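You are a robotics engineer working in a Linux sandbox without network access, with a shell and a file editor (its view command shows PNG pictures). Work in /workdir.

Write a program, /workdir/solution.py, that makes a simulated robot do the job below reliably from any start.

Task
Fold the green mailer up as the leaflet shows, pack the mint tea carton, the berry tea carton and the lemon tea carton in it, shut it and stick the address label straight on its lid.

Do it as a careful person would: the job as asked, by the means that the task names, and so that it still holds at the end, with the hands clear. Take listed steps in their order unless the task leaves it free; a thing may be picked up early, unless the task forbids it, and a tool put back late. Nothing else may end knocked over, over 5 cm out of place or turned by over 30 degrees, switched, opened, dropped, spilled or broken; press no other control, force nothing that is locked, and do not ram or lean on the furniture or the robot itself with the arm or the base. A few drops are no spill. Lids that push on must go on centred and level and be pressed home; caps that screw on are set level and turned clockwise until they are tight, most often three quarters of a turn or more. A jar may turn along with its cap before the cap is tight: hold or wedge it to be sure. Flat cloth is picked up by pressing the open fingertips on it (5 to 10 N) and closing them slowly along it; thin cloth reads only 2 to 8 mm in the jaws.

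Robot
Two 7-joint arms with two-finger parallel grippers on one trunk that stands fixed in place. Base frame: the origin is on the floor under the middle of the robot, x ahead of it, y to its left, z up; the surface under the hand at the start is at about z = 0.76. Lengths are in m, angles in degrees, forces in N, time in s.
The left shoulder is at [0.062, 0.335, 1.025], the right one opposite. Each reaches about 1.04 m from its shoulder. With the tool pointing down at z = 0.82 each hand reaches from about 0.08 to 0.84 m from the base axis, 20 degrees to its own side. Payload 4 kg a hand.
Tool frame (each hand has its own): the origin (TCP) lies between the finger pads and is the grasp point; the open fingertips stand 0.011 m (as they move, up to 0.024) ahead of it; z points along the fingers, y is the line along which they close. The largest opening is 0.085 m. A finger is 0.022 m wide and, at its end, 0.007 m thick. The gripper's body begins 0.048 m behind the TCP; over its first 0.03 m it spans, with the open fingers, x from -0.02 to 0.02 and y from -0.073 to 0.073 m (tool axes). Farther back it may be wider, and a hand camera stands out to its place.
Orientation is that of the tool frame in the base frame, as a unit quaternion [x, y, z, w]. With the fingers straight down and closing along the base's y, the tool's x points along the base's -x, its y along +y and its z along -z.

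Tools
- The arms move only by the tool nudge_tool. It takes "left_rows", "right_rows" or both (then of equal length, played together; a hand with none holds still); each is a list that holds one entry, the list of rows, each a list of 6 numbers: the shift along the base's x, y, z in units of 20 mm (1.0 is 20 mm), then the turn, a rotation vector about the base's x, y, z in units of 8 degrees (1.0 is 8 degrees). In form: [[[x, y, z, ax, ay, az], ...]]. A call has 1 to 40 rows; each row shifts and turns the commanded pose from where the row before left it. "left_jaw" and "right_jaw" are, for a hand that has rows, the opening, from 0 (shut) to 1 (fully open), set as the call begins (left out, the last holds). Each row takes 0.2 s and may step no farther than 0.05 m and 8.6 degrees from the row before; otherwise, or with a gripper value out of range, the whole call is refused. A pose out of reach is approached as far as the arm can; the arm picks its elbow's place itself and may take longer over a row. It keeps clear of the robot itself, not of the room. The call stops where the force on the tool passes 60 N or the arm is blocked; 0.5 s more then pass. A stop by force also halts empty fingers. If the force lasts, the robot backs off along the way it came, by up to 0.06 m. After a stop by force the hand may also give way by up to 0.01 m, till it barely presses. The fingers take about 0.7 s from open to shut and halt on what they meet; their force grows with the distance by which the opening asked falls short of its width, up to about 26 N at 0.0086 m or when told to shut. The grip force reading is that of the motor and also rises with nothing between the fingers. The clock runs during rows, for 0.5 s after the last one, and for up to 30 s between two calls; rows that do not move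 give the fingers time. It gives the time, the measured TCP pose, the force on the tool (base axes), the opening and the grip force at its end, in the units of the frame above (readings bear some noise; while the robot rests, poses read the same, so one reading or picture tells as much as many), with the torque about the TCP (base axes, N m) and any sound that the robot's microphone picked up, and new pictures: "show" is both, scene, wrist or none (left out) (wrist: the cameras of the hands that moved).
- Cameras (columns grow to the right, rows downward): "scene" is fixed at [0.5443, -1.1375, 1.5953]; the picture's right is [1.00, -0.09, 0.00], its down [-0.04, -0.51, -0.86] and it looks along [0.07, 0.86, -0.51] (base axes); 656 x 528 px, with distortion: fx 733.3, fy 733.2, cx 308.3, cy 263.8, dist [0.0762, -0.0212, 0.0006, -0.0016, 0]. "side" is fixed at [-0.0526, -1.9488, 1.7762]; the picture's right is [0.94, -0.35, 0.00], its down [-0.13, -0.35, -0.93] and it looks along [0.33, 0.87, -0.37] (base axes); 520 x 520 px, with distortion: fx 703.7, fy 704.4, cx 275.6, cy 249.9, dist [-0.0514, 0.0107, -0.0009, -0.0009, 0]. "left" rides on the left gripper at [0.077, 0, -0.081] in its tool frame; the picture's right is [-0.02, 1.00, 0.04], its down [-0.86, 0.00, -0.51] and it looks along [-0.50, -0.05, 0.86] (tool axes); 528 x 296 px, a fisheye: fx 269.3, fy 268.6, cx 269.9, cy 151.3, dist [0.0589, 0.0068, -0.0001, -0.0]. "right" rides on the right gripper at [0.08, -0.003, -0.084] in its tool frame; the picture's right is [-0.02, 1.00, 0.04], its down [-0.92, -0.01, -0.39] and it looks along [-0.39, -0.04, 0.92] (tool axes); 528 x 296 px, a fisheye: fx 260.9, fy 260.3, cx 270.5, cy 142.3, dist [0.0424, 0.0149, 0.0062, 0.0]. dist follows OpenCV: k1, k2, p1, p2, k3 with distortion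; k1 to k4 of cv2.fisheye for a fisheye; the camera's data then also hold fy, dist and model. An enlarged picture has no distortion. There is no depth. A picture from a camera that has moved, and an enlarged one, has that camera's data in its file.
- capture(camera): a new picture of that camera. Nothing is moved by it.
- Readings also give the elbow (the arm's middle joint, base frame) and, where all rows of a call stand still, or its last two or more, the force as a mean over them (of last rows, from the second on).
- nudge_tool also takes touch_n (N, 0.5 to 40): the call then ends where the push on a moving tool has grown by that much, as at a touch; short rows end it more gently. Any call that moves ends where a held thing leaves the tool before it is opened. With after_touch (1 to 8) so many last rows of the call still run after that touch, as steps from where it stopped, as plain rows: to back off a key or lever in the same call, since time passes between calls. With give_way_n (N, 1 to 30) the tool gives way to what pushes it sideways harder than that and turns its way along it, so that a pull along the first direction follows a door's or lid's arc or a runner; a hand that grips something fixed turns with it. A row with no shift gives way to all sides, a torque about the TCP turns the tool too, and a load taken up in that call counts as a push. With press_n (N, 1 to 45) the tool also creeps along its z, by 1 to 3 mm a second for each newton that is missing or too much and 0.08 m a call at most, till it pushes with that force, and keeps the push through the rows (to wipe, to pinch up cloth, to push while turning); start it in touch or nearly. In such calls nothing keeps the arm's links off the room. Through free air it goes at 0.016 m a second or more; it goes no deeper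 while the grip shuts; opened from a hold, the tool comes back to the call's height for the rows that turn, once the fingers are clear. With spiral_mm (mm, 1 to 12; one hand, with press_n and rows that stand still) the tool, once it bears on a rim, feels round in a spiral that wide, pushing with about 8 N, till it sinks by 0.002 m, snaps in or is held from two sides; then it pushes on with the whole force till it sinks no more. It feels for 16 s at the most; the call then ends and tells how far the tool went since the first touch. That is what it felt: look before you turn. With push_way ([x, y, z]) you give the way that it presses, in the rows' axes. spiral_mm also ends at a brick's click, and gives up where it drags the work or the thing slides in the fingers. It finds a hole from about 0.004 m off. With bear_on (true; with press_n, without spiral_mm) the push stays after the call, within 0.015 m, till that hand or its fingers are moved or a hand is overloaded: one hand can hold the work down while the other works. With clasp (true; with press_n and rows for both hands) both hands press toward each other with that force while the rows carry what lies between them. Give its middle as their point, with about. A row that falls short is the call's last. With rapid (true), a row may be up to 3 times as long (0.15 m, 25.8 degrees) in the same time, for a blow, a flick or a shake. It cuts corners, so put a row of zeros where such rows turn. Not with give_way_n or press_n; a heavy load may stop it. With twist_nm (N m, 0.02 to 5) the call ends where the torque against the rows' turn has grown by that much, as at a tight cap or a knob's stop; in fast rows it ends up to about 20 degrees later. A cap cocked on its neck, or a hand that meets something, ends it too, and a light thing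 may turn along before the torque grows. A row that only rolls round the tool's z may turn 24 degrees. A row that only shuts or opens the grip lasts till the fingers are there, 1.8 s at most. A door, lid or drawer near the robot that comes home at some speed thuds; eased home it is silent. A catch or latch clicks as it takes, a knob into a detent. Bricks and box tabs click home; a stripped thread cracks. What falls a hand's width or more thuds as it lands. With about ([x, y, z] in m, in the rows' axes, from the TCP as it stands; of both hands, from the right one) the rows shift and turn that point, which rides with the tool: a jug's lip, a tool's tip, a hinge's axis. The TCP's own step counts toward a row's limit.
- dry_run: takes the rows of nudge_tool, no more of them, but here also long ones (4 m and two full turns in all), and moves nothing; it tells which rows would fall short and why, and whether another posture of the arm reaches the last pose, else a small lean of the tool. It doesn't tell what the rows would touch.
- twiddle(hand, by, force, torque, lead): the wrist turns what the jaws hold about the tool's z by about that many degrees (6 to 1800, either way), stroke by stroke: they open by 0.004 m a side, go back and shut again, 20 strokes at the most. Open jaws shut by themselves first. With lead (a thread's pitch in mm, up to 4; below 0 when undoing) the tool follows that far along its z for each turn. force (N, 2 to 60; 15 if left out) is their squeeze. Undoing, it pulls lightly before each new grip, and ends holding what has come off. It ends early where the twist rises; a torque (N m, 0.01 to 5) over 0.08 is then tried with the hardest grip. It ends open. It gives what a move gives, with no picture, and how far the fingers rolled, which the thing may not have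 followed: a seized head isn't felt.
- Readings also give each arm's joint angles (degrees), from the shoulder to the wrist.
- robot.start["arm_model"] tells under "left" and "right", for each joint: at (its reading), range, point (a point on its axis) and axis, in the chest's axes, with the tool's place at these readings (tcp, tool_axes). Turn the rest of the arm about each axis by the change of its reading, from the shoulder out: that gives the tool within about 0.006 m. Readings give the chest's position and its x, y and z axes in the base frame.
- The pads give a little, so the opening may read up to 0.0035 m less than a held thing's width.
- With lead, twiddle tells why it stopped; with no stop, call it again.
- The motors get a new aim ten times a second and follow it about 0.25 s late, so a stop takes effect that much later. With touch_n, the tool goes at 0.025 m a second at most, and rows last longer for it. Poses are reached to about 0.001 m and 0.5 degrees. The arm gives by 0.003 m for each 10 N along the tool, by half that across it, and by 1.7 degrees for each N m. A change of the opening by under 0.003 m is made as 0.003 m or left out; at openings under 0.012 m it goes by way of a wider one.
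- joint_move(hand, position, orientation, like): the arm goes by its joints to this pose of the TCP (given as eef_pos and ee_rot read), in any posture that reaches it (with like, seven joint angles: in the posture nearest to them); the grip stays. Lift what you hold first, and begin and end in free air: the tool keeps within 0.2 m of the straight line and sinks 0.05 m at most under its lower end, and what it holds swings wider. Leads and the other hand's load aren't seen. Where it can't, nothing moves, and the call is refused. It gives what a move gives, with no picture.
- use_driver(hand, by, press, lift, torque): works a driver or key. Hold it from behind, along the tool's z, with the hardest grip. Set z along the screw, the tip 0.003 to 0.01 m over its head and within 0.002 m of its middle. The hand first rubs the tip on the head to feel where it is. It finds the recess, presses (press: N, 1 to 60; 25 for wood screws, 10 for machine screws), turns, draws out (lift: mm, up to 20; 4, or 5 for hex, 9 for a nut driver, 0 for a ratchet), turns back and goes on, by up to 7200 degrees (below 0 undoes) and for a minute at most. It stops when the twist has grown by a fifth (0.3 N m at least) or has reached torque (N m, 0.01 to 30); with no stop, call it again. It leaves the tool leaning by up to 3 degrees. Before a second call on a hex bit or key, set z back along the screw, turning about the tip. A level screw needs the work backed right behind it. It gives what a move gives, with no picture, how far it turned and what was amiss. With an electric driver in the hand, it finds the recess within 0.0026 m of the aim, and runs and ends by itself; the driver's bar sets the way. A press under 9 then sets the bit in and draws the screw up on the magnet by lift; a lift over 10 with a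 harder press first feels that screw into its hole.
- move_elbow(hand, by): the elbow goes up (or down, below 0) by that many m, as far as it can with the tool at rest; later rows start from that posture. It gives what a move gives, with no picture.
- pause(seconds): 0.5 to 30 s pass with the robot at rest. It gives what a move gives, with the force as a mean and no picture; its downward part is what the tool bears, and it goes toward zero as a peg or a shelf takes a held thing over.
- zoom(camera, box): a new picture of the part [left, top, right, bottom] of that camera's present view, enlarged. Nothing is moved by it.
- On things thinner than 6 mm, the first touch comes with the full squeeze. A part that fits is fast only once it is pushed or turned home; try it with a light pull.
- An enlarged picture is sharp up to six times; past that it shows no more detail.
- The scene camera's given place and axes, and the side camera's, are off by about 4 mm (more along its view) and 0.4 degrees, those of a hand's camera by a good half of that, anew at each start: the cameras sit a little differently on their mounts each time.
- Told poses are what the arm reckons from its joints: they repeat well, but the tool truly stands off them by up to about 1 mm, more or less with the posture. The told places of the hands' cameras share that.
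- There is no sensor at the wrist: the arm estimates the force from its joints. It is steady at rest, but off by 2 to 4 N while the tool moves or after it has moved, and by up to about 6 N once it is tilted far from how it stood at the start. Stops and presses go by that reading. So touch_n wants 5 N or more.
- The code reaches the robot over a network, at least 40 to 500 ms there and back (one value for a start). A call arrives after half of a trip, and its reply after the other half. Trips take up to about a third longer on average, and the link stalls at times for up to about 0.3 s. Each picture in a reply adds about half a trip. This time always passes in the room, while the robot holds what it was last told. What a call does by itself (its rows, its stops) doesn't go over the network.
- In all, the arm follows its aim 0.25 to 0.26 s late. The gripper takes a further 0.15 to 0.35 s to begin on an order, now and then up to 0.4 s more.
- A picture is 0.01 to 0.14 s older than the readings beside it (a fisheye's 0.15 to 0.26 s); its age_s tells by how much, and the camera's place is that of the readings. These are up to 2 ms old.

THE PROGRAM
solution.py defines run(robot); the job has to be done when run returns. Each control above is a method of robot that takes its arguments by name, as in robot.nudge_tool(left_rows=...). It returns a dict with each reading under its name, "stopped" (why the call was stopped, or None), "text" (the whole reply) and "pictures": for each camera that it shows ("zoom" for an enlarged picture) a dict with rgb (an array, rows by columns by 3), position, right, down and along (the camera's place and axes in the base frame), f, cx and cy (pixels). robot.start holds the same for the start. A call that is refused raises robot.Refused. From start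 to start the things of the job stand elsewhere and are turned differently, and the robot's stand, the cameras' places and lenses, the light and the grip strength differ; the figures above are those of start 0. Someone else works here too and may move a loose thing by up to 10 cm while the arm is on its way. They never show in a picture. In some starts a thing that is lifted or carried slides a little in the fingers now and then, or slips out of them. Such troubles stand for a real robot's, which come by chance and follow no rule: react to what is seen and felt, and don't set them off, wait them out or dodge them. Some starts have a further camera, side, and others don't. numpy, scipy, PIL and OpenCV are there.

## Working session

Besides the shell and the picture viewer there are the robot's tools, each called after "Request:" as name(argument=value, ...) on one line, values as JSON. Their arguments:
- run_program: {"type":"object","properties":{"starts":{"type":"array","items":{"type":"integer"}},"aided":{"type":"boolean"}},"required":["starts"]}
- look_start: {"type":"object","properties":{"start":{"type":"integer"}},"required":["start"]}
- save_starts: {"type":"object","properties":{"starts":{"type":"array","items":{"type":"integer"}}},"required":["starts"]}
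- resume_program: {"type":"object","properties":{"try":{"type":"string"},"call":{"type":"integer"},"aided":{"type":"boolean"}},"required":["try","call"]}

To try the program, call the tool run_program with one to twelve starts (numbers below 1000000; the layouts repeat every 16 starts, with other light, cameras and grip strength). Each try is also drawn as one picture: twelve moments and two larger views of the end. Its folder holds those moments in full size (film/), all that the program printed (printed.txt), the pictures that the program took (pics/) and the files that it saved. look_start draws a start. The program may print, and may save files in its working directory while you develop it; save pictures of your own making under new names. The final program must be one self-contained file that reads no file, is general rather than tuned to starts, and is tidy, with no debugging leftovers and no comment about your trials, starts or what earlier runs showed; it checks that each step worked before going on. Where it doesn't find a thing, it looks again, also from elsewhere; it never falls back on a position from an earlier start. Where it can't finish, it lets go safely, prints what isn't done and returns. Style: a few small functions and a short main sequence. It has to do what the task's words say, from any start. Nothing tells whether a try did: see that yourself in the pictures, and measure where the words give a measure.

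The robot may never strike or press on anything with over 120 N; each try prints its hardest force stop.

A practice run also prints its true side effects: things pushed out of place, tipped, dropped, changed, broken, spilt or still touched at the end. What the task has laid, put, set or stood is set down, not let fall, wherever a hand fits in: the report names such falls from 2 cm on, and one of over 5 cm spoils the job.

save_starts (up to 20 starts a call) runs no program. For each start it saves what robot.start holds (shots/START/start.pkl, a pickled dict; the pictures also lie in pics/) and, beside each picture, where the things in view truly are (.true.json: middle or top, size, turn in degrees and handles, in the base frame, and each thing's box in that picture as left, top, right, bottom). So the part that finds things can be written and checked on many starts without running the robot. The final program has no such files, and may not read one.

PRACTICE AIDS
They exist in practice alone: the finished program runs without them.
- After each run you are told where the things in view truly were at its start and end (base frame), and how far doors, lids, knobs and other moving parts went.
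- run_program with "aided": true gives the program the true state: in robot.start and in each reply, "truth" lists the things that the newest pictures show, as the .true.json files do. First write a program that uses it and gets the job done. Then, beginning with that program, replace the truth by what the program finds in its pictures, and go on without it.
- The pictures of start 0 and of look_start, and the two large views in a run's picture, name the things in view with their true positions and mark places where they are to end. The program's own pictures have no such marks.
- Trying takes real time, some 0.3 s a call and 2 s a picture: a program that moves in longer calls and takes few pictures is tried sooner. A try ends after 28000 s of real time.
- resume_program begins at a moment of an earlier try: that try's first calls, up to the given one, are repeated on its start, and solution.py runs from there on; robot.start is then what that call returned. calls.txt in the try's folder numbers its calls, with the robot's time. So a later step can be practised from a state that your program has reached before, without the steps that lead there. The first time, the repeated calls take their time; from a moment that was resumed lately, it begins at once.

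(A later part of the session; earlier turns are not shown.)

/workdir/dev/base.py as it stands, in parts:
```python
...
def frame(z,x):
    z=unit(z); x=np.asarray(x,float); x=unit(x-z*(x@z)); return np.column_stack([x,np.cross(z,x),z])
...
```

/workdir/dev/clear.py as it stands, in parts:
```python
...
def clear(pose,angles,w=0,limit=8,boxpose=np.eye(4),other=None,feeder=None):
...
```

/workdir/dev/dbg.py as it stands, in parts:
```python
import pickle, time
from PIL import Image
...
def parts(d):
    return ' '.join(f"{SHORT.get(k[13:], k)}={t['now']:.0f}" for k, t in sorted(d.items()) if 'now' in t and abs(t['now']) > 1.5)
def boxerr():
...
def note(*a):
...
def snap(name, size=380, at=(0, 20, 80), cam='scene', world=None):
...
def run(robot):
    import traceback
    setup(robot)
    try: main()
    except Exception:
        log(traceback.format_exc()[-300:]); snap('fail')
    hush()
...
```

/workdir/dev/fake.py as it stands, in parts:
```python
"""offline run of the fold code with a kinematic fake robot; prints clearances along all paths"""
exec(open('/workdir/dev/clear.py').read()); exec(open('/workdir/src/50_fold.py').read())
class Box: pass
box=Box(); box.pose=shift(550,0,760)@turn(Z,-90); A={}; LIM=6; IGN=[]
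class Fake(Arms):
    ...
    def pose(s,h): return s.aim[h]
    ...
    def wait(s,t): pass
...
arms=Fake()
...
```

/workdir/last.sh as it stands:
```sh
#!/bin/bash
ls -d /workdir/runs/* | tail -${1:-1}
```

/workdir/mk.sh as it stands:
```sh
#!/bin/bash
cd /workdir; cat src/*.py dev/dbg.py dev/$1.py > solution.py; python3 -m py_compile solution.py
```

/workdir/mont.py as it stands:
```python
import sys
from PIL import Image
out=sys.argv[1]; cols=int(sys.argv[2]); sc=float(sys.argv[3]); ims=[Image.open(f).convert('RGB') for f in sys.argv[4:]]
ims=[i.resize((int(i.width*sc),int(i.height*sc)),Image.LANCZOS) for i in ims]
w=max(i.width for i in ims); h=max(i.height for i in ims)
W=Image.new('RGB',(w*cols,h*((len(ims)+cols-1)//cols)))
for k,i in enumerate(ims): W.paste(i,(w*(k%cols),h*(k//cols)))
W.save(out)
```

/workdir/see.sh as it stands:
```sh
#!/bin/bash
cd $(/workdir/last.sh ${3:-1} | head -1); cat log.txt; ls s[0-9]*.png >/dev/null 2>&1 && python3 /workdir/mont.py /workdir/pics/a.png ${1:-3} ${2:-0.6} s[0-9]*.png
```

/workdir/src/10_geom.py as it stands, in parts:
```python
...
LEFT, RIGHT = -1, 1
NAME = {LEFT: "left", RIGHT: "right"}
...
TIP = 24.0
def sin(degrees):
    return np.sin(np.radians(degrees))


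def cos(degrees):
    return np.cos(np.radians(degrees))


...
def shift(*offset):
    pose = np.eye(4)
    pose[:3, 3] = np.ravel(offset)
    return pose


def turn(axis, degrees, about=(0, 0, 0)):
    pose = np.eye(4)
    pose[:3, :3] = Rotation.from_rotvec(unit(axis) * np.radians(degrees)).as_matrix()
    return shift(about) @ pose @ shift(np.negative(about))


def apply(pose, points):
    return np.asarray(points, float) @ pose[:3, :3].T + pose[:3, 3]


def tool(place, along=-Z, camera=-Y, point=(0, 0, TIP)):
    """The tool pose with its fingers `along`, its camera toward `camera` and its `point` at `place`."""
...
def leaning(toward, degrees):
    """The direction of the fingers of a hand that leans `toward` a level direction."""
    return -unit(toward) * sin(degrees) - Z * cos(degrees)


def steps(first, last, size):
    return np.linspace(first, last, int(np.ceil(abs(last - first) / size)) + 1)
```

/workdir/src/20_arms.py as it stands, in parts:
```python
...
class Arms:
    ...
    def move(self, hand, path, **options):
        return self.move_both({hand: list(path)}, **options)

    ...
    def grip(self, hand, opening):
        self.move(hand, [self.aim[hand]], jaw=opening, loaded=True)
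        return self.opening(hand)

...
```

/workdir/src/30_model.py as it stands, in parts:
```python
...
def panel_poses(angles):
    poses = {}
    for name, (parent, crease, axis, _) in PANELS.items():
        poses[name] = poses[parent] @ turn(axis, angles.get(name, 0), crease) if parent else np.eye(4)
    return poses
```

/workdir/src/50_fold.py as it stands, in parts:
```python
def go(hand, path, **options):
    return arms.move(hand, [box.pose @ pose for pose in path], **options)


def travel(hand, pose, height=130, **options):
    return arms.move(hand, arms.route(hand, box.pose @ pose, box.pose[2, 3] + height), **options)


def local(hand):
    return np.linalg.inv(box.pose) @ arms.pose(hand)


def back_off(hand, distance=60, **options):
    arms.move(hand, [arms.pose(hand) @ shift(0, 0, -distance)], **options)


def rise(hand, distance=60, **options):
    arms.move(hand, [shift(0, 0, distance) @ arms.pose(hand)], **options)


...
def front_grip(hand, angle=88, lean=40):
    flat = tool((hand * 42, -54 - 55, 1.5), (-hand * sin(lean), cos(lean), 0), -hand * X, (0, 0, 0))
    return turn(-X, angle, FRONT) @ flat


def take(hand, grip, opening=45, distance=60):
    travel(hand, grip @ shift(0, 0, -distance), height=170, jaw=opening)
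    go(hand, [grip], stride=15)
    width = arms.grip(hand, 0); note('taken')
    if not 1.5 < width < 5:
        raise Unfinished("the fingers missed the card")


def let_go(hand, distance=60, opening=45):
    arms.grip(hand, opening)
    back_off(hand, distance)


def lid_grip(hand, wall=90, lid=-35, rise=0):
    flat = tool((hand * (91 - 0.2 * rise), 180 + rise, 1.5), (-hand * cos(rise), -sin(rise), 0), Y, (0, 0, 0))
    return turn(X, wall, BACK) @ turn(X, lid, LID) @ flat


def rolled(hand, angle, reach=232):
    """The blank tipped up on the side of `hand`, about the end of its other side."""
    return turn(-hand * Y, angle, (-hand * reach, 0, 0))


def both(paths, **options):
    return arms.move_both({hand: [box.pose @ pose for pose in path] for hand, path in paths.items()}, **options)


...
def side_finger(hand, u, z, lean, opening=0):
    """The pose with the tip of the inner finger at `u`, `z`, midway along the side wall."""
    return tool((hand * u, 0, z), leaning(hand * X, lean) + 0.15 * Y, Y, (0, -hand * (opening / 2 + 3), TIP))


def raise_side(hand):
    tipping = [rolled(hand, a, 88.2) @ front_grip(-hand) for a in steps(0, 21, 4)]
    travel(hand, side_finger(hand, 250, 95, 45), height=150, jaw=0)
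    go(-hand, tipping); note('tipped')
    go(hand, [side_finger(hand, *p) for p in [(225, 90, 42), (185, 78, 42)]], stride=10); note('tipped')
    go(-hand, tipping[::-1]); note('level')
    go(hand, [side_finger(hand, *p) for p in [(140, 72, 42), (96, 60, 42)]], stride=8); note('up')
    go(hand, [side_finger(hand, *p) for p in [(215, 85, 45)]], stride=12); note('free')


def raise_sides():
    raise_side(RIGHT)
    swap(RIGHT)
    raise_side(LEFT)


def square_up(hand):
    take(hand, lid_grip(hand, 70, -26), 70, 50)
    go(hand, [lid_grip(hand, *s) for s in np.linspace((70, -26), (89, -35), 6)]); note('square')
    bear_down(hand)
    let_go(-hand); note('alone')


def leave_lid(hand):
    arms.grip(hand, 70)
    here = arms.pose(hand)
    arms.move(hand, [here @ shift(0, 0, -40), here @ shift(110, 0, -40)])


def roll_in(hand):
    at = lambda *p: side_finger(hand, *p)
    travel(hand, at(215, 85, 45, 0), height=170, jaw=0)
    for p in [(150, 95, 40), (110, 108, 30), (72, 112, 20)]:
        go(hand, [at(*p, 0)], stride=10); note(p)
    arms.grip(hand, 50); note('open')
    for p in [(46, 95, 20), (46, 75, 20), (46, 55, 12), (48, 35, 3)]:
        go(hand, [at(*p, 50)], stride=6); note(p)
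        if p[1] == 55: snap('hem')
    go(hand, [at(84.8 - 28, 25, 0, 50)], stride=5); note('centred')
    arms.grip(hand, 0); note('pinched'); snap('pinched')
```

```bash
cd /workdir && ./see.sh | sed -E 's/ [LR][bf]e=(88|89|90)//g'
```

```text
#77 243s start r F(-2,0,1) e(0,0,0) w30.0 box(0,0,2,0,t0) B=71 F=88 lid=-25
#79 248s tipped l F(1,-0,-2) e(-0,0,0) w2.9 box(-7,0,33,0,t21) B=70 F=88 Lo=20
#80 250s tipped r F(2,2,-0) e(3,1,1) w0.0 box(-9,0,32,0,t20) B=70 F=88 Lo=20
#81 252s level l F(-1,-1,0) e(2,-0,0) w2.9 box(2,-1,2,0,t0) B=70 F=88 Lo=7 Ri=7 Ro=38 Rt=8
#82 256s up r F(-3,1,0) e(1,-0,1) w0.0 box(2,-1,2,0,t0) F=88 Lo=7 Ro=87
#83 259s free r F(-4,3,-2) e(-0,0,-1) w0.0 box(2,-1,2,0,t0) B=70 F=88 Lo=7
#86 267s taken r F(-4,1,-2) e(-0,-0,-0) w2.9 box(2,-1,2,0,t0) B=70 F=88 Lo=7 Ro=40
#91 280s tipped r F(-5,2,1) e(-0,0,0) w2.9 box(8,0,34,0,t21) B=69 F=88 Ro=40
#92 282s tipped l F(-4,-0,-0) e(-1,1,1) w0.0 box(9,0,33,0,t21) B=69 F=88 Lo=8 Ro=40
#93 284s level r F(-3,2,2) e(-0,0,1) w2.9 box(1,0,4,0,t1) B=69 F=88 Li=7 Lo=34 Lt=8 Ro=39
#94 288s up l F(-19,1,15) e(-12,5,8) w0.0 box(13,2,2,-1,t0) F=88 Lbe=96 Lfe=129 Li=-103 Lo=91 Lt=50 Ro=39
                                                ~~~~^^^^^^
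  File "solution.py", line 429, in note
    if np.linalg.norm(r[h + '_contact_force'][:2]) > LIMIT: raise Unfinished('force')
                                                            ^^^^^^^^^^^^^^^^^^^^^^^^^
<run_path>.Unfinished: force

      all: F=88 Lbe=98 Lfe=129 Li=-113 Lo=91 Lt=61 Ro=39
```

```bash
cd /workdir && python3 - <<'E'
s=open('src/50_fold.py').read()
i=s.index("def raise_side("); j=s.index("def raise_sides")
s=s[:i]+'''def side_sweep(hand):
    """Carries the side wall's far end up along its arc."""
    return [side_finger(hand, 88 + 122 * cos(a), 122 * sin(a), np.interp(a, [36, 84], [45, 25])) for a in steps(36, 84, 8)]


def raise_side(hand):
    tipping = [rolled(hand, a, 88.2) @ front_grip(-hand) for a in steps(0, 21, 4)]
    sweep = side_sweep(hand)
    travel(hand, side_finger(hand, 250, 100, 45), height=150, jaw=0)
    go(-hand, tipping); note('tipped')
    go(hand, [side_finger(hand, 220, 85, 45), sweep[0]], stride=10); note('tipped')
    go(-hand, tipping[::-1]); note('level')
    go(hand, sweep, stride=8); note('up')
    arms.wait(6)
    go(hand, sweep[::-1], stride=12); note('free')
    back_off(hand, 40)


'''+s[j:]
i=s.index("def roll_in(")
s=s[:i]+'''def roll_in(hand):
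    at = lambda *p: side_finger(hand, *p, 62)
    sweep = side_sweep(hand)
    travel(hand, sweep[0] @ shift(0, 0, -40), height=170, jaw=0)
    go(hand, sweep, stride=10); note('up')
    arms.grip(hand, 62); note('open')
    for p in [(52, 105, 22), (42, 88, 20), (39, 72, 20), (42, 55, 15), (46, 38, 6), (50.8, 22, 0)]:
        go(hand, [at(*p)], stride=6); note(p)
    snap('hem')
    arms.grip(hand, 0); note('pinched'); snap('pinched')
'''
open('src/50_fold.py','w').write(s)
E
sed -i 's/    if name not in (.zoom., .capture.):/&/' dev/dbg.py; python3 - <<'E'
d=open('/workdir/dev/dbg.py').read()
d=d.replace("if 'now' in t and abs(t['now']) > 1.5)","if 'now' in t and abs(t['now']) > 1.5 and not ('ear' in k and abs(t['now'] - 89.5) < 2))")
d=d.replace("traceback.format_exc()[-300:]","traceback.format_exc().strip().split('\\n')[-1], [f.name + str(f.lineno) for f in traceback.extract_tb(sys.exc_info()[2])]").replace("import pickle, time","import pickle, time, sys")
open('/workdir/dev/dbg.py','w').write(d)
E
./mk.sh x2
```

```text
(no output)
```

Request:
resume_program(try="022_start4", call=77, aided=true)

```text
start 4: the program ran to its end; ended at 354 s after 50 calls; force stops 0; side effects: parcel lid is still touched; parcel left dust is still touched; parcel right side is still touched; parcel right inner is still touched; picture: runs/024_start4/film.png
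truly, at the start (base frame, m): green mailer middle [0.508, -0.015, 0.769], turned -87.0 degrees; mint tea carton middle [0.686, 0.309, 0.784], turned -83.0 degrees; green mailer inside top [0.512, -0.014, 0.77], turned -87.0 degrees; berry tea carton middle [0.533, 0.317, 0.784], turned 121.0 degrees; lemon tea carton middle [0.619, 0.327, 0.784], turned 86.0 degrees; address label middle [0.482, -0.356, 0.843], turned -75.0 degrees; green mailer right front ear middle [0.427, -0.127, 0.769], turned to -0.0 degrees (shut 90.0, open 0.0); green mailer right outer wall middle [0.514, -0.137, 0.769], turned to -0.0 degrees (shut 90.0, open 0.0); green mailer right wall top middle [0.516, -0.174, 0.769], turned to 0.0 degrees (shut 90.0, open 0.0); green mailer left inner wall middle [0.499, 0.182, 0.769], turned to 0.0 degrees (shut 90.0, open 0.0); green mailer front wall middle [0.421, -0.019, 0.769], turned to 0.0 degrees (shut 90.0, open 0.0); green mailer right inner wall middle [0.517, -0.211, 0.769], turned to 0.0 degrees (shut 90.0, open 0.0); green mailer left wall top middle [0.501, 0.145, 0.769], turned to 0.0 degrees (shut 90.0, open 0.0); tea carton board middle [0.606, 0.322, 0.771], turned 88.0 degrees; green mailer right back ear middle [0.6, -0.119, 0.769], turned to 0.0 degrees (shut 90.0, open 0.0); green mailer left outer wall middle [0.503, 0.108, 0.769], turned to -0.0 degrees (shut 90.0, open 0.0)
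truly, at the end (base frame, m): green mailer middle [0.519, -0.003, 0.769], turned -89.0 degrees; mint tea carton middle [0.686, 0.309, 0.784], turned -83.0 degrees; green mailer inside top [0.523, -0.003, 0.77], turned -89.0 degrees; berry tea carton middle [0.533, 0.317, 0.784], turned 121.0 degrees; lemon tea carton middle [0.619, 0.327, 0.784], turned 86.0 degrees; address label middle [0.482, -0.356, 0.843], turned -75.0 degrees; green mailer right inner wall middle [0.52, -0.085, 0.805], turned to 108.1 degrees (shut 90.0, open 0.0); green mailer left lid wing middle [0.606, 0.101, 0.878], turned to -0.9 degrees (shut 90.0, open 0.0); green mailer right outer wall middle [0.52, -0.091, 0.803], turned to 90.2 degrees (shut 90.0, open 0.0); green mailer right wall top middle [0.52, -0.087, 0.838], turned to 72.0 degrees (shut 90.0, open 0.0); green mailer right front ear middle [0.487, -0.088, 0.803], turned to 89.8 degrees (shut 90.0, open 0.0); green mailer right back ear middle [0.552, -0.087, 0.802], turned to 89.8 degrees (shut 90.0, open 0.0); green mailer lid middle [0.608, -0.001, 0.879], turned to -34.5 degrees (shut 90.0, open 0.0); green mailer left back ear middle [0.549, 0.083, 0.802], turned to 89.7 degrees (shut 90.0, open 0.0); green mailer front wall middle [0.462, -0.004, 0.802], turned to 84.6 degrees (shut 90.0, open 0.0); green mailer back wall middle [0.574, -0.002, 0.803], turned to 87.5 degrees (shut 90.0, open 0.0)
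truly, parts that move: green mailer right front ear turns from 90 (shut) to 0 (open) degrees: -0 at the start, -0 to 90.1 on the way, 89.8 at the end; green mailer right outer wall turns from 90 (shut) to 0 (open) degrees: -0 at the start, -0 to 90.4 on the way, 90.2 at the end; green mailer right wall top turns from 90 (shut) to 0 (open) degrees: 0 at the start, 0 to 95.1 on the way, 72 at the end; green mailer left inner wall turns from 90 (shut) to 0 (open) degrees: 0 at the start, 0 to 6.8 on the way, 1.3 at the end; green mailer front wall turns from 90 (shut) to 0 (open) degrees: 0 at the start, 0 to 88.4 on the way, 84.6 at the end; green mailer right inner wall turns from 90 (shut) to 0 (open) degrees: 0 at the start, 0 to 108.6 on the way, 108.1 at the end; green mailer left wall top turns from 90 (shut) to 0 (open) degrees: 0 at the start, 0 to 7.6 on the way, 1.3 at the end; green mailer right back ear turns from 90 (shut) to 0 (open) degrees: 0 at the start, 0 to 90.4 on the way, 89.8 at the end
```

```bash
cd /workdir && ./see.sh
```

```text
#77 243s start r F(-2,0,1) e(0,0,0) w30.0 box(0,0,2,0,t0) B=71 F=88 lid=-25
#79 248s tipped l F(2,-0,-2) e(0,0,0) w2.9 box(-7,0,33,0,t21) B=70 F=88 Lo=20
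#80 250s tipped r F(-0,2,-1) e(3,2,1) w0.0 box(-9,0,32,0,t20) B=70 F=88 Lo=20
#81 252s level l F(-0,-1,1) e(1,-0,1) w2.9 box(2,-1,3,0,t1) B=70 F=88 Lo=7 Ri=7 Ro=33 Rt=8
#82 257s up r F(-2,1,-3) e(-0,0,1) w0.0 box(2,-1,2,0,t0) F=88 Lo=7 Ri=6 Ro=82 Rt=6
#84 268s free r F(-3,3,-2) e(0,0,-0) w0.0 box(2,-1,2,0,t0) B=70 F=88 Lo=7 Ro=45
#88 277s taken r F(-3,1,-1) e(1,0,0) w2.9 box(1,0,2,0,t0) B=70 F=88 Lo=7 Ro=44
#93 290s tipped r F(-5,3,-1) e(-0,0,0) w2.9 box(7,-1,33,0,t21) B=69 F=88 Ro=44
#94 292s tipped l F(-1,-0,0) e(-0,0,-0) w0.0 box(7,0,33,0,t21) B=69 F=88 Lo=7 Ro=44
#95 294s level r F(-4,1,-1) e(0,0,-0) w2.9 box(1,0,2,0,t0) B=69 F=88 Li=7 Lo=33 Lt=8 Ro=44
#96 299s up l F(-2,-0,-1) e(0,-0,0) w0.0 box(1,0,2,0,t0) F=88 Li=6 Lo=81 Lt=6 Ro=44
#98 310s free l F(1,-1,-2) e(-0,0,0) w0.0 box(1,0,2,0,t0) B=69 F=88 Lo=44 Ro=44
#102 318s taken l F(0,-1,-2) e(0,-2,-0) w3.2 box(1,0,2,0,t0) B=72 F=88 lid=-28 Ro=44
#103 320s square l F(0,1,1) e(-0,-0,-0) w2.9 box(-0,-1,2,0,t0) B=89 F=88 lid=-35 Ro=44
#105 323s borne [-0.5  0.1  4.1] l F(-0,-0,4) e(0,1,5) w3.2 box(-0,-1,2,0,t0) B=88 F=88 lid=-35 Ro=44
#107 326s alone r F(-3,2,-2) e(-0,1,0) w44.9 box(-0,-1,2,0,t0) F=84 lid=-35 Ro=44
#109 335s up r F(-2,1,-1) e(1,0,0) w0.0 box(-0,-1,2,0,t0) lid=-35 Ri=3 Ro=84 Rt=4
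#110 337s open r F(-2,1,-0) e(1,-0,1) w61.6 box(-0,-1,2,0,t0) lid=-35 Ri=7 Ro=90 Rt=8
#111 339s (52, 105, 22) r F(-2,2,-1) e(0,-0,0) w62.0 box(-0,-1,2,0,t0) lid=-35 Ri=13 Ro=90 Rt=32
#112 341s (42, 88, 20) r F(-0,1,-1) e(0,0,-0) w62.0 box(-0,-1,2,0,t0) F=84 lid=-35 Ri=13 Ro=90 Rt=54
#113 342s (39, 72, 20) r F(-3,3,2) e(-1,0,0) w62.0 box(-0,-1,2,0,t0) F=84 lid=-35 Ri=12 Ro=90 Rt=74
#114 344s (42, 55, 15) r F(-4,1,1) e(1,-0,0) w62.4 box(-0,-1,2,0,t0) F=84 lid=-35 Ri=16 Ro=88 Rt=94
#115 345s (46, 38, 6) r F(-3,-1,1) e(0,-0,-0) w62.0 box(-0,-1,2,0,t0) B=88 F=85 lid=-35 Ri=37 Ro=88 Rt=94
#116 346s (50.8, 22, 0) r F(-3,-0,2) e(-0,-0,0) w62.0 box(-0,-1,2,0,t0) B=88 F=85 lid=-35 Ri=52 Ro=89 Rt=95
      all: B=88 F=85 lid=-35 Ri=52 Ro=89 Rt=95
#122 351s pinched r F(2,-1,6) e(3,-1,2) w9.6 box(3,-1,2,1,t0) B=87 F=85 lid=-34 Ri=109 Ro=90 Rt=72
      all: B=87 F=85 lid=-34 Ri=108 Ro=90 Rt=72
```

```bash
cd /workdir; cat > dev/x2.py <<'E'
N0 = 116
LIMIT = 30
def main():
    z = box.pose[2, 3]; box.pose = shift(520, 0, z) @ turn(Z, -90); note('start')
    for w in (45, 30, 20, 15, 12):
        arms.grip(RIGHT, w); note(w)
    arms.grip(RIGHT, 0); note('pinch')
    arms.grip(RIGHT, 30); note('open')
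    arms.grip(RIGHT, 0); note('pinch')
    for i in range(5):
        arms.move(RIGHT, [shift(0, 0, -3) @ arms.aim[RIGHT]], loaded=True, stride=1); note('down')
    arms.grip(RIGHT, 30); note('open')
    arms.wait(2); note('wait')
E
./mk.sh x2
```

```text
(no output)
```

Request:
resume_program(try="024_start4", call=116, aided=true)

```text
start 4: the program ran to its end; ended at 373 s after 16 calls; force stops 0; side effects: parcel lid is still touched; parcel left dust is still touched; picture: runs/025_start4/film.png
truly, at the start (base frame, m): green mailer middle [0.508, -0.015, 0.769], turned -87.0 degrees; mint tea carton middle [0.686, 0.309, 0.784], turned -83.0 degrees; green mailer inside top [0.512, -0.014, 0.77], turned -87.0 degrees; berry tea carton middle [0.533, 0.317, 0.784], turned 121.0 degrees; lemon tea carton middle [0.619, 0.327, 0.784], turned 86.0 degrees; address label middle [0.482, -0.356, 0.843], turned -75.0 degrees; green mailer right front ear middle [0.427, -0.127, 0.769], turned to -0.0 degrees (shut 90.0, open 0.0); green mailer right outer wall middle [0.514, -0.137, 0.769], turned to -0.0 degrees (shut 90.0, open 0.0); green mailer right wall top middle [0.516, -0.174, 0.769], turned to 0.0 degrees (shut 90.0, open 0.0); green mailer left inner wall middle [0.499, 0.182, 0.769], turned to 0.0 degrees (shut 90.0, open 0.0); green mailer front wall middle [0.421, -0.019, 0.769], turned to 0.0 degrees (shut 90.0, open 0.0); green mailer right inner wall middle [0.517, -0.211, 0.769], turned to 0.0 degrees (shut 90.0, open 0.0); green mailer left wall top middle [0.501, 0.145, 0.769], turned to 0.0 degrees (shut 90.0, open 0.0); tea carton board middle [0.606, 0.322, 0.771], turned 88.0 degrees; green mailer right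 back ear middle [0.6, -0.119, 0.769], turned to 0.0 degrees (shut 90.0, open 0.0); green mailer left outer wall middle [0.503, 0.108, 0.769], turned to -0.0 degrees (shut 90.0, open 0.0)
truly, at the end (base frame, m): green mailer middle [0.52, -0.002, 0.769], turned -89.0 degrees; mint tea carton middle [0.686, 0.309, 0.784], turned -83.0 degrees; green mailer inside top [0.524, -0.002, 0.77], turned -89.0 degrees; berry tea carton middle [0.533, 0.317, 0.784], turned 121.0 degrees; lemon tea carton middle [0.619, 0.327, 0.784], turned 86.0 degrees; address label middle [0.482, -0.356, 0.843], turned -75.0 degrees; green mailer right inner wall middle [0.521, -0.084, 0.804], turned to 99.4 degrees (shut 90.0, open 0.0); green mailer left lid wing middle [0.606, 0.101, 0.878], turned to -0.8 degrees (shut 90.0, open 0.0); green mailer right outer wall middle [0.521, -0.091, 0.803], turned to 89.7 degrees (shut 90.0, open 0.0); green mailer right wall top middle [0.521, -0.088, 0.837], turned to 79.9 degrees (shut 90.0, open 0.0); green mailer right front ear middle [0.49, -0.088, 0.802], turned to 89.5 degrees (shut 90.0, open 0.0); green mailer right back ear middle [0.552, -0.087, 0.802], turned to 89.5 degrees (shut 90.0, open 0.0); green mailer lid middle [0.607, -0.001, 0.878], turned to -35.5 degrees (shut 90.0, open 0.0); green mailer front wall middle [0.464, -0.003, 0.802], turned to 87.8 degrees (shut 90.0, open 0.0); green mailer left back ear middle [0.549, 0.083, 0.802], turned to 89.7 degrees (shut 90.0, open 0.0); green mailer back wall middle [0.575, -0.002, 0.803], turned to 88.4 degrees (shut 90.0, open 0.0)
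truly, parts that move: green mailer right front ear turns from 90 (shut) to 0 (open) degrees: -0 at the start, -0 to 90.1 on the way, 89.5 at the end; green mailer right outer wall turns from 90 (shut) to 0 (open) degrees: -0 at the start, -0 to 90.4 on the way, 89.7 at the end; green mailer right wall top turns from 90 (shut) to 0 (open) degrees: 0 at the start, 0 to 95.5 on the way, 79.9 at the end; green mailer left inner wall turns from 90 (shut) to 0 (open) degrees: 0 at the start, 0 to 6.8 on the way, 1.3 at the end; green mailer front wall turns from 90 (shut) to 0 (open) degrees: 0 at the start, 0 to 88.4 on the way, 87.8 at the end; green mailer right inner wall turns from 90 (shut) to 0 (open) degrees: 0 at the start, 0 to 108.8 on the way, 99.4 at the end; green mailer left wall top turns from 90 (shut) to 0 (open) degrees: 0 at the start, 0 to 7.6 on the way, 1.3 at the end; green mailer right back ear turns from 90 (shut) to 0 (open) degrees: 0 at the start, 0 to 90.4 on the way, 89.5 at the end
```

```bash
cd /workdir && ./see.sh
```

```text
#116 346s start r F(-3,-0,2) e(0,0,0) w62.0 box(-0,-1,2,0,t0) B=88 F=85 lid=-35 Ri=52 Ro=89 Rt=95
#117 348s 45 r F(-4,-0,1) e(-1,-0,-2) w45.6 box(1,-1,2,0,t0) B=88 F=85 lid=-35 Ri=61 Ro=89 Rt=96
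#118 350s 30 r F(-4,0,-2) e(-1,1,-1) w30.8 box(2,0,2,1,t0) B=88 F=85 lid=-35 Ri=67 Ro=89 Rt=95
#119 351s 20 r F(-5,0,1) e(-2,1,-0) w23.7 box(4,-1,2,1,t0) B=88 F=85 lid=-35 Ri=72 Ro=89 Rt=92
#120 353s 15 r F(-2,-0,3) e(-0,1,1) w20.0 box(4,-1,2,1,t0) B=88 F=85 lid=-35 Ri=85 Ro=89 Rt=83
#121 355s 12 r F(-1,-1,4) e(1,1,1) w18.5 box(4,-1,2,1,t0) B=88 F=85 lid=-35 Ri=90 Ro=89 Rt=79
#122 356s pinch r F(3,-1,8) e(4,0,1) w9.6 box(3,-1,2,1,t0) B=88 F=85 lid=-35 Ri=109 Ro=90 Rt=71
#123 358s open r F(-2,1,-1) e(4,0,1) w30.0 box(3,-1,2,1,t0) B=88 F=84 lid=-35 Ri=102 Ro=90 Rt=77
#124 360s pinch r F(-2,1,-1) e(4,-0,1) w9.6 box(3,-1,2,1,t0) B=88 F=84 lid=-35 Ri=102 Ro=90 Rt=78
#125 362s down r F(5,-3,9) e(3,0,4) w9.6 box(2,-1,2,1,t0) B=88 F=84 lid=-35 Ri=102 Ro=90 Rt=78
#126 363s down r F(6,-4,13) e(3,0,7) w9.6 box(2,0,2,1,t0) B=88 F=84 lid=-35 Ri=102 Ro=90 Rt=79
#127 364s down r F(7,-6,22) e(3,0,10) w9.6 box(2,0,2,1,t0) B=88 F=84 lid=-35 Ri=101 Ro=90 Rt=80
   ! 128 nudge_tool ['heard: click, click']
#128 366s down r F(7,-6,26) e(3,0,13) w9.6 box(2,0,2,1,t0) B=88 F=86 lid=-35 Ri=101 Ro=90 Rt=80
#129 367s down r F(8,-8,30) e(2,0,16) w9.6 box(2,0,2,1,t0) B=88 F=86 lid=-35 Ri=101 Ro=90 Rt=80
#130 370s open r F(-2,0,-0) e(3,1,16) w30.4 box(2,0,2,1,t0) B=88 F=88 lid=-36 Ri=99 Ro=90 Rt=80
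#131 373s wait r F(-2,0,-0) e(3,1,16) w30.4 box(2,0,2,1,t0) B=88 F=88 lid=-36 Ri=99 Ro=90 Rt=80
```

```bash
cd /workdir
python3 - <<'E'
s=open('src/50_fold.py').read()
i=s.index("    for p in [(52, 105, 22)")
s=s[:i]+'''    go(hand, [at(*p) for p in [(52, 105, 22), (42, 88, 20), (39, 72, 20), (42, 55, 15), (46, 38, 6), (50.8, 22, 0)]], stride=6); note('down')
    lock_tabs(hand)


def lock_tabs(hand):
    arms.grip(hand, 0); note('pinched')
    arms.move(hand, [arms.pose(hand)] * 10, press_n=38, push_way=[0, 0, -1]); note('pressed')
    arms.grip(hand, 20)
    go(hand, [side_finger(hand, 50.8, 30, 0, 62)])
    arms.grip(hand, 0); note('again')


def roll_in_sides():
    square_up(LEFT)
    roll_in(RIGHT)
    leave_lid(LEFT)
    roll_in(LEFT)


def wall_grip(hand):
    return tool((hand * 84.8, -34, 57), leaning(-Y, 40), Y, (0, 0, 0))


def lid_part(name, lid=-30, angle=0):
    return panel_poses({"back": 88, name: angle, "lid": lid})[name]


def stick(hand, place, normal, lean=30):
    """A shut hand, leaning to its own side, whose tip touches a face of the card at `place`."""
    along = leaning(hand * X, lean)
    return tool(place, along, Y, (-11 * np.clip(3 * normal[1], -1, 1), 0, TIP))


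def on_card(hand, frame, v):
    return stick(hand, apply(frame, (hand * 25, v, 0)), -frame[:3, 2])


def fold_tuck(hand):
    at = lambda angle: on_card(hand, lid_part("tuck", angle=angle), 272)
    travel(hand, shift(0, 30, 0) @ at(0), height=260, jaw=0)
    go(hand, [shift(0, 8, 0) @ at(0)] + [at(a) for a in steps(30, 150, 10)], stride=8); note('tuck')
    arms.wait(6)
    go(hand, [at(a) for a in steps(150, 60, 15)]); note('free')


def fold_wing(hand):
    along = (-hand * cos(25), -sin(25), 0)
    at = lambda angle: lid_part(("wing", hand), angle=angle) @ tool((hand * 108, 178, 1.5), along, Y)
    fork = lambda u: lid_part("lid") @ tool((hand * u, 180, 15), along, Y)
    take(hand, at(0), 60, 40)
    go(hand, [at(a) for a in steps(0, 100, 8)]); note('turned')
    arms.wait(3)
    go(hand, [at(a) for a in steps(100, 55, 8)])
    let_go(hand, 45, 34); note('free')
    go(hand, [fork(140)])
    go(hand, [fork(26)], stride=8); note('forked')
    arms.wait(6)
    go(hand, [fork(110)], stride=15); note('free')


def change_sides(hand):
    take(hand, wall_grip(hand), thickness=9.6)
    let_go(-hand)


def fold_flaps():
    let_go(LEFT, 80)
    take(LEFT, lid_grip(LEFT, 88, -30, 20), 70, 50)
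    let_go(RIGHT, 80)
    fold_tuck(RIGHT)
    change_sides(RIGHT)
    for hand in NAME:
        fold_wing(hand)
        change_sides(hand)


def shut_lid():
    lid = lambda angle: on_card(LEFT, lid_part("lid", angle), 207)
    tuck = lambda angle, fold: on_card(RIGHT, lid_part("tuck", angle, fold), 262)
    travel(LEFT, shift(0, 30, 0) @ lid(-30), height=240, jaw=0)
    go(LEFT, [shift(0, 8, 0) @ lid(-30)] + [lid(a) for a in steps(0, 38, 6)], stride=8); note('lid')
    let_go(RIGHT); note('free')
    travel(RIGHT, tuck(38, 55), height=190, jaw=0)
    for states in ([(38, 80), (42, 100), (46, 111)], [(52, 111), (58, 111)], [(67, 110)]):
        both({LEFT: [lid(a) for a, _ in states], RIGHT: [tuck(*state) for state in states]}, stride=5); note('tucking')
    go(RIGHT, [shift(30, -50, 40) @ local(RIGHT)]); note('free')
    go(LEFT, [lid(a) for a in steps(67, 90, 4)], stride=4); note('down')
    arms.move(LEFT, [arms.pose(LEFT)] * 8, press_n=20, push_way=[0, 0, -1]); note('pressed')
    rise(LEFT); note('free')
'''
s=s.replace("def take(hand, grip, opening=45, distance=60):","def take(hand, grip, opening=45, distance=60, thickness=3):").replace("if not 1.5 < width < 5:","if abs(width - thickness) > 1.7:")
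open('src/50_fold.py','w').write(s)
E
cat > dev/x2.py <<'E'
N0 = 116
LIMIT = 20
def main():
    z = box.pose[2, 3]; box.pose = shift(520, 0, z) @ turn(Z, -90); note('start')
    lock_tabs(RIGHT)
    leave_lid(LEFT)
    roll_in(LEFT)
    fold_flaps(); snap('flaps')
    shut_lid(); arms.wait(3); snap('shut')
E
cat > /tmp/t.py <<'E'
exec(open('/workdir/dev/fake.py').read())
box.pose[0,3]=520
Fake.grip=lambda s,h,o:(s.w.__setitem__(h,max(o,3)),np.nan)[1]
A.update({'front':86,'back':88,'lid':-30}); A.update({(w,h):90 for w in('front ear','back ear','outer','top','inner') for h in NAME})
for h in NAME: arms.aim[h]=box.pose@side_finger(h,50.8,30,0,62)
def after(name,f):
    g=globals()[name]
    def w(hand,*a): g(hand,*a); A.update(f(hand,*a))
    globals()[name]=w
after('fold_tuck',lambda h:{'tuck':88}); after('fold_wing',lambda h:{('wing',h):88})
fold_flaps(); shut_lid()
for a in (20,38):
    A['lid']=a; print(a,clear(wall_grip(RIGHT),A,10),'|',clear(wall_grip(RIGHT),A,45))
E
python3 /tmp/t.py | cut -c1-230
```

```text
l travel:8 take:65 {'L wing': '-7(pad)[-101.   69.  155.]'}
l take:66 fold_flaps:270 {'L wing': '3(palm)[-64.  93. 129.]'}
r fold_tuck:243 w:8 {'tuck': '-20(pad)[ 25. 146. 198.]'}
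r travel:8 take:65 {'tuck': '-16(pad)[ 31.  89. 193.]'}
r take:66 change_sides:264 {'front': '-7(knuckle)[ 85. -19.  39.]'}
l fold_wing:253 w:8 {'L wing': '-28(pad)[-108.   86.  117.]'}
l fold_wing:257 w:8 {'L wing': '-4(pad)[-136.   69.  133.]'}
l fold_wing:258 w:8 {'L wing': '-21(link)[-37.  76. 126.]', 'lid': '-4(knuckle)[-26.  76. 126.]', 'tuck': '3(link)[-26.  76. 126.]'}
l fold_wing:260 w:8 {'lid': '2(link)[-36.  76. 126.]', 'L wing': '-21(link)[-36.  76. 126.]'}
l take:66 change_sides:264 {'front': '-7(knuckle)[-85. -19.  39.]'}
r back_off:16 let_go:74 {'front': '-2(pad)[ 85. -26.  48.]'}
r fold_wing:253 w:8 {'R wing': '-28(pad)[108.  86. 117.]'}
r fold_wing:257 w:8 {'R wing': '-4(pad)[136.  69. 133.]'}
r fold_wing:258 w:8 {'R wing': '-21(link)[ 37.  76. 126.]', 'lid': '-4(knuckle)[ 26.  76. 126.]', 'tuck': '3(link)[ 26.  76. 126.]'}
r fold_wing:260 w:8 {'lid': '2(link)[ 36.  76. 126.]', 'R wing': '-21(link)[ 36.  76. 126.]'}
r take:66 change_sides:264 {'front': '-7(knuckle)[ 85. -19.  39.]'}
l back_off:16 let_go:74 {'front': '-2(pad)[-85. -26.  48.]'}
l shut_lid:283 {'lid': '-21(pad)[-25. 112. 143.]', 'tuck': '-31(pad)[-25.  92. 149.]', 'L wing': '5(knuckle)[-25.  33. 147.]'}
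r back_off:16 let_go:74 {'front': '-2(pad)[ 85. -26.  48.]'}
r shut_lid:287 {'R wing': '4(camera)[ 25. -54.  79.]'}
l shut_lid:289 {'tuck': '-7(camera)[-25. -22.  85.]', 'L wing': '-1(camera)[-25. -27.  74.]'}
l shut_lid:290 {'tuck': '-2(camera)[-25. -27.  74.]', 'L wing': '-1(camera)[-25. -27.  74.]'}
l rise:20 shut_lid:291 {'tuck': '-7(camera)[-25. -27.  84.]'}
20 front:-6(knuckle), R front ear:3(pad), R outer:-32(pad), R top:2(pad), R inner:-30(pad) | front:-7(knuckle)
38 front:-6(knuckle), R front ear:3(pad), R outer:-32(pad), R top:2(pad), R inner:-30(pad), tuck:3(palm), R wing:3(link) | front:-7(knuckle), tuck:3(palm)
```

```bash
cd /workdir && cat > /tmp/t2.py <<'E'
exec(open('/workdir/dev/clear.py').read())
A={'front':86,'back':88,'lid':38,'tuck':88}; A.update({(w,h):90 for w in('front ear','back ear','outer','top','inner','wing') for h in NAME})
for v,z,l in [(-26,60,30),(-30,62,30),(-26,62,35),(-28,64,38),(-24,62,40),(-28,66,40)]:
    g=tool((84.8, v, z), leaning(-Y, l), Y, (0, 0, 0)); print(v,z,l,clear(g,A,30,10))
E
python3 /tmp/t2.py
```

```text
-26 60 30 R wing:3(link), front:3(link), tuck:-16(palm)
-30 62 30 R wing:4(link), front:1(link), tuck:-14(palm)
-26 62 35 R wing:4(link), front:2(link), tuck:-12(palm)
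-28 64 38 R wing:5(link), front:1(link), tuck:-8(palm)
-24 62 40 R wing:4(link), front:2(link), tuck:-8(palm)
-28 66 40 R wing:5(link), front:1(link), tuck:-7(palm)
```

```bash
cd /workdir && python3 - <<'E'
s=open('src/50_fold.py').read()
s=s.replace("tool((hand * 84.8, -34, 57), leaning(-Y, 40)","tool((hand * 84.8, -24, 64), leaning(-Y, 38)")
s=s.replace("steps(0, 38, 6)], stride=8); note('lid')\n    let_go(RIGHT)","steps(0, 27, 6)], stride=8); note('lid')\n    let_go(RIGHT, opening=30)")
s=s.replace("travel(RIGHT, tuck(38, 55), height=190, jaw=0)","travel(RIGHT, tuck(27, 55), height=190, jaw=0)").replace("[(38, 80), (42, 100), (46, 111)]","[(30, 80), (38, 95), (46, 111)]")
s=s.replace("steps(150, 60, 15)]); note('free')","steps(150, 60, 15)]); note('free')\n    go(hand, [shift(hand * 60, -100, 40) @ local(hand) for _ in [0]][:0] + [shift(0, 0, 35) @ local(hand), shift(hand * 60, -120, 35) @ local(hand)])")
s=s.replace("go(hand, [shift(hand * 60, -100, 40) @ local(hand) for _ in [0]][:0] + [","go(hand, [")
s=s.replace("take(LEFT, lid_grip(LEFT, 88, -30, 20), 70, 50)","take(LEFT, lid_grip(LEFT, 88, -30, 20), 70, 70)").replace("height=170, jaw=opening)","height=195, jaw=opening)")
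s=s.replace("take(hand, wall_grip(hand), thickness=9.6)","take(hand, wall_grip(hand), 35, thickness=9.6)").replace("fork(26)","fork(29)")
open('src/50_fold.py','w').write(s)
E
./mk.sh x2
```

```text
(no output)
```

Request:
resume_program(try="024_start4", call=116, aided=true)

```text
start 4: the program ran to its end; ended at 548 s after 81 calls; force stops 0; side effects: parcel lid is still touched; picture: runs/026_start4/film.png
truly, at the start (base frame, m): green mailer middle [0.508, -0.015, 0.769], turned -87.0 degrees; mint tea carton middle [0.686, 0.309, 0.784], turned -83.0 degrees; green mailer inside top [0.512, -0.014, 0.77], turned -87.0 degrees; berry tea carton middle [0.533, 0.317, 0.784], turned 121.0 degrees; lemon tea carton middle [0.619, 0.327, 0.784], turned 86.0 degrees; address label middle [0.482, -0.356, 0.843], turned -75.0 degrees; green mailer right front ear middle [0.427, -0.127, 0.769], turned to -0.0 degrees (shut 90.0, open 0.0); green mailer right outer wall middle [0.514, -0.137, 0.769], turned to -0.0 degrees (shut 90.0, open 0.0); green mailer right wall top middle [0.516, -0.174, 0.769], turned to 0.0 degrees (shut 90.0, open 0.0); green mailer left inner wall middle [0.499, 0.182, 0.769], turned to 0.0 degrees (shut 90.0, open 0.0); green mailer front wall middle [0.421, -0.019, 0.769], turned to 0.0 degrees (shut 90.0, open 0.0); green mailer right inner wall middle [0.517, -0.211, 0.769], turned to 0.0 degrees (shut 90.0, open 0.0); green mailer left wall top middle [0.501, 0.145, 0.769], turned to 0.0 degrees (shut 90.0, open 0.0); tea carton board middle [0.606, 0.322, 0.771], turned 88.0 degrees; green mailer right back ear middle [0.6, -0.119, 0.769], turned to 0.0 degrees (shut 90.0, open 0.0); green mailer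 left outer wall middle [0.503, 0.108, 0.769], turned to -0.0 degrees (shut 90.0, open 0.0)
truly, at the end (base frame, m): green mailer middle [0.5, -0.003, 0.769], turned -83.0 degrees; mint tea carton middle [0.686, 0.309, 0.784], turned -83.0 degrees; green mailer inside top [0.504, -0.002, 0.77], turned -83.0 degrees; berry tea carton middle [0.533, 0.317, 0.784], turned 121.0 degrees; lemon tea carton middle [0.619, 0.327, 0.784], turned 86.0 degrees; address label middle [0.482, -0.356, 0.843], turned -75.0 degrees; green mailer lid middle [0.547, 0.004, 0.889], turned to 5.6 degrees (shut 90.0, open 0.0); green mailer tuck flap middle [0.511, -0.001, 0.938], turned to 88.0 degrees (shut 90.0, open 0.0); green mailer right wall top middle [0.511, -0.087, 0.837], turned to 82.0 degrees (shut 90.0, open 0.0); green mailer right lid wing middle [0.532, -0.077, 0.886], turned to 86.8 degrees (shut 90.0, open 0.0); green mailer left lid wing middle [0.512, 0.078, 0.886], turned to 86.9 degrees (shut 90.0, open 0.0); green mailer right front ear middle [0.482, -0.091, 0.801], turned to 89.5 degrees (shut 90.0, open 0.0); green mailer right inner wall middle [0.511, -0.083, 0.804], turned to 97.3 degrees (shut 90.0, open 0.0); green mailer right outer wall middle [0.512, -0.09, 0.803], turned to 89.6 degrees (shut 90.0, open 0.0); green mailer front wall middle [0.447, -0.01, 0.802], turned to 89.7 degrees (shut 90.0, open 0.0); green mailer left wall top middle [0.489, 0.082, 0.837], turned to 83.5 degrees (shut 90.0, open 0.0)
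truly, parts that move: green mailer right front ear turns from 90 (shut) to 0 (open) degrees: -0 at the start, -0 to 90 on the way, 89.5 at the end; green mailer right outer wall turns from 90 (shut) to 0 (open) degrees: -0 at the start, -0 to 90.3 on the way, 89.6 at the end; green mailer right wall top turns from 90 (shut) to 0 (open) degrees: 0 at the start, 0 to 94.9 on the way, 82 at the end; green mailer left inner wall turns from 90 (shut) to 0 (open) degrees: 0 at the start, 0 to 106.7 on the way, 95.8 at the end; green mailer front wall turns from 90 (shut) to 0 (open) degrees: 0 at the start, 0 to 89.7 on the way, 89.7 at the end; green mailer right inner wall turns from 90 (shut) to 0 (open) degrees: 0 at the start, 0 to 109.4 on the way, 97.3 at the end; green mailer left wall top turns from 90 (shut) to 0 (open) degrees: 0 at the start, 0 to 98.1 on the way, 83.5 at the end; green mailer right back ear turns from 90 (shut) to 0 (open) degrees: 0 at the start, 0 to 90 on the way, 89.5 at the end
```

```bash
cd /workdir && ./see.sh | sed -E 's/ [LR]o=(89|90|91)//g'
```

```text
#116 346s start r F(-3,-0,2) e(0,0,0) w62.0 box(-0,-1,2,0,t0) B=88 F=85 lid=-35 Ri=52 Rt=95
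#117 348s pinched r F(1,-2,5) e(3,-0,1) w9.6 box(3,-1,2,1,t0) B=87 F=84 lid=-34 Ri=109 Rt=71
   ! 118 nudge_tool ['heard: click, click']
#118 351s pressed r F(8,-13,38) e(0,0,0) w9.6 box(2,-1,2,1,t0) B=87 F=85 lid=-34 Ri=99 Rt=81
#121 356s again r F(5,-3,3) e(0,-1,-19) w9.6 box(-0,-1,2,0,t0) B=88 F=88 lid=-35 Ri=98 Rt=82
#125 371s up l F(-1,-1,-0) e(0,-0,-1) w0.0 box(-3,2,2,-1,t0) B=88 F=88 Li=3 Lw=-5 Lo=85 Lt=4 Ri=98 Rt=82
#126 373s open l F(-0,-1,-2) e(0,-1,-1) w62.0 box(-3,2,3,-1,t1) B=88 F=88 Li=7 Lw=-5 Lt=8 Ri=98 Rt=82
#127 378s down l F(-0,-1,3) e(0,-0,1) w62.4 box(-3,3,2,-1,t0) F=88 Li=46 Lt=98 Ri=98 Rt=82
#128 380s pinched l F(-0,-3,4) e(-1,-0,2) w9.6 box(-2,3,2,-1,t0) F=88 Li=107 Lt=74 Ri=98 Rt=82
   ! 129 nudge_tool ['heard: click, click']
#129 382s pressed l F(-6,-11,38) e(0,0,0) w9.6 box(-2,3,2,-1,t0) F=88 Li=98 Lt=83 Ri=98 Rt=82
#132 388s again l F(-4,-1,0) e(0,-0,-20) w10.0 box(0,3,2,-1,t0) F=89 Li=97 Lt=83 Ri=98 Rt=82
#137 400s taken l F(0,-1,-4) e(0,-0,0) w3.2 box(-3,1,2,0,t0) B=89 F=89 Lt=84 lid=-31 Ri=98 Rt=82
#141 412s tuck r F(-2,2,5) e(0,1,4) w0.0 box(-4,-2,5,-1,t3) B=90 Li=96 Lt=84 lid=-30 Rt=82 tuck=148
#143 421s free r F(-3,3,-1) e(-0,-1,-4) w0.0 box(-4,0,4,0,t2) B=90 Li=96 Lt=84 lid=-30 Rt=82 tuck=88
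#147 431s taken r F(-4,0,-0) e(-1,0,0) w9.6 box(-2,1,3,0,t1) F=89 Lt=84 lid=-31 Ri=98 Rt=82 tuck=88
#152 439s taken l F(-0,-1,-3) e(-0,-0,-0) w2.9 box(0,1,2,0,t1) B=90 F=89 Lt=84 Ri=98 Rt=82
#153 444s turned l F(1,-1,1) e(1,-1,1) w3.2 box(1,1,3,0,t1) B=89 F=90 Lw=100 Lt=84 lid=-32 Ri=98 Rt=82 tuck=88
#157 454s free l F(2,-1,-2) e(0,-1,-3) w34.1 box(0,1,2,0,t1) B=89 F=90 Lw=56 Lt=84 Ri=98 Rt=82 tuck=88
#159 460s forked l F(-3,-0,-3) e(1,0,-0) w34.1 box(0,1,4,-1,t1) B=89 F=90 Lw=148 Lt=84 lid=-32 Ri=98 Rt=82 tuck=88
#161 469s free l F(1,-1,-2) e(0,-0,0) w34.1 box(0,1,2,0,t1) B=89 F=90 Lw=87 Lt=84 Ri=98 Rt=82
#164 478s taken l F(1,0,2) e(0,0,-1) w9.6 box(0,1,2,0,t1) F=90 Li=97 Lt=84 Ri=98 Rt=82
#169 490s taken r F(-5,4,-1) e(-0,-0,0) w2.9 box(-1,1,2,0,t1) B=90 F=90 Li=97 Lw=87 Lt=84 Rt=82
#170 494s turned r F(-1,-0,4) e(0,-0,3) w3.2 box(-1,0,2,0,t1) F=90 Li=97 Lw=87 Lt=84 lid=-34 Rw=99 Rt=82 tuck=88
#174 503s free r F(-3,2,-2) e(0,-1,-5) w34.1 box(-1,1,2,0,t1) B=90 F=90 Li=97 Lw=87 Lt=84 Rw=55 Rt=82 tuck=88
#176 509s forked r F(-2,4,-3) e(0,1,-0) w34.1 box(-1,2,3,1,t1) F=90 Li=97 Lw=87 Lt=84 lid=-34 Rw=148 Rt=82 tuck=88
#178 518s free r F(-5,3,-4) e(-0,-0,-1) w34.1 box(-1,1,2,0,t1) B=90 F=90 Li=97 Lw=87 Lt=84 Rw=87 Rt=82
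#181 527s taken r F(-3,1,0) e(-0,0,0) w9.6 box(0,1,2,0,t1) F=90 Li=97 Lt=84 Ri=98 Rt=82
      all: F=90 Li=96 Lt=84 Ri=98 Rw=87 Rt=82
#190 542s lid l F(1,1,-0) e(0,1,-0) w0.0 box(0,1,2,0,t0) F=90 Lw=87 lid=23 Ri=98 Rw=87 Rt=82 tuck=88
#192 545s free r F(-3,1,-1) e(-0,-0,0) w30.4 box(3,-19,2,7,t0) F=90 Lw=87 lid=6 Ri=97 Rw=87 Rt=82 tuck=88
<run_path>.Unfinished: box off ['run559', 'main577', 'shut_lid474', 'note524']
      all: F=90 Lw=87 Lt=84 lid=6 Ri=97 Rw=87 Rt=82 tuck=88
```

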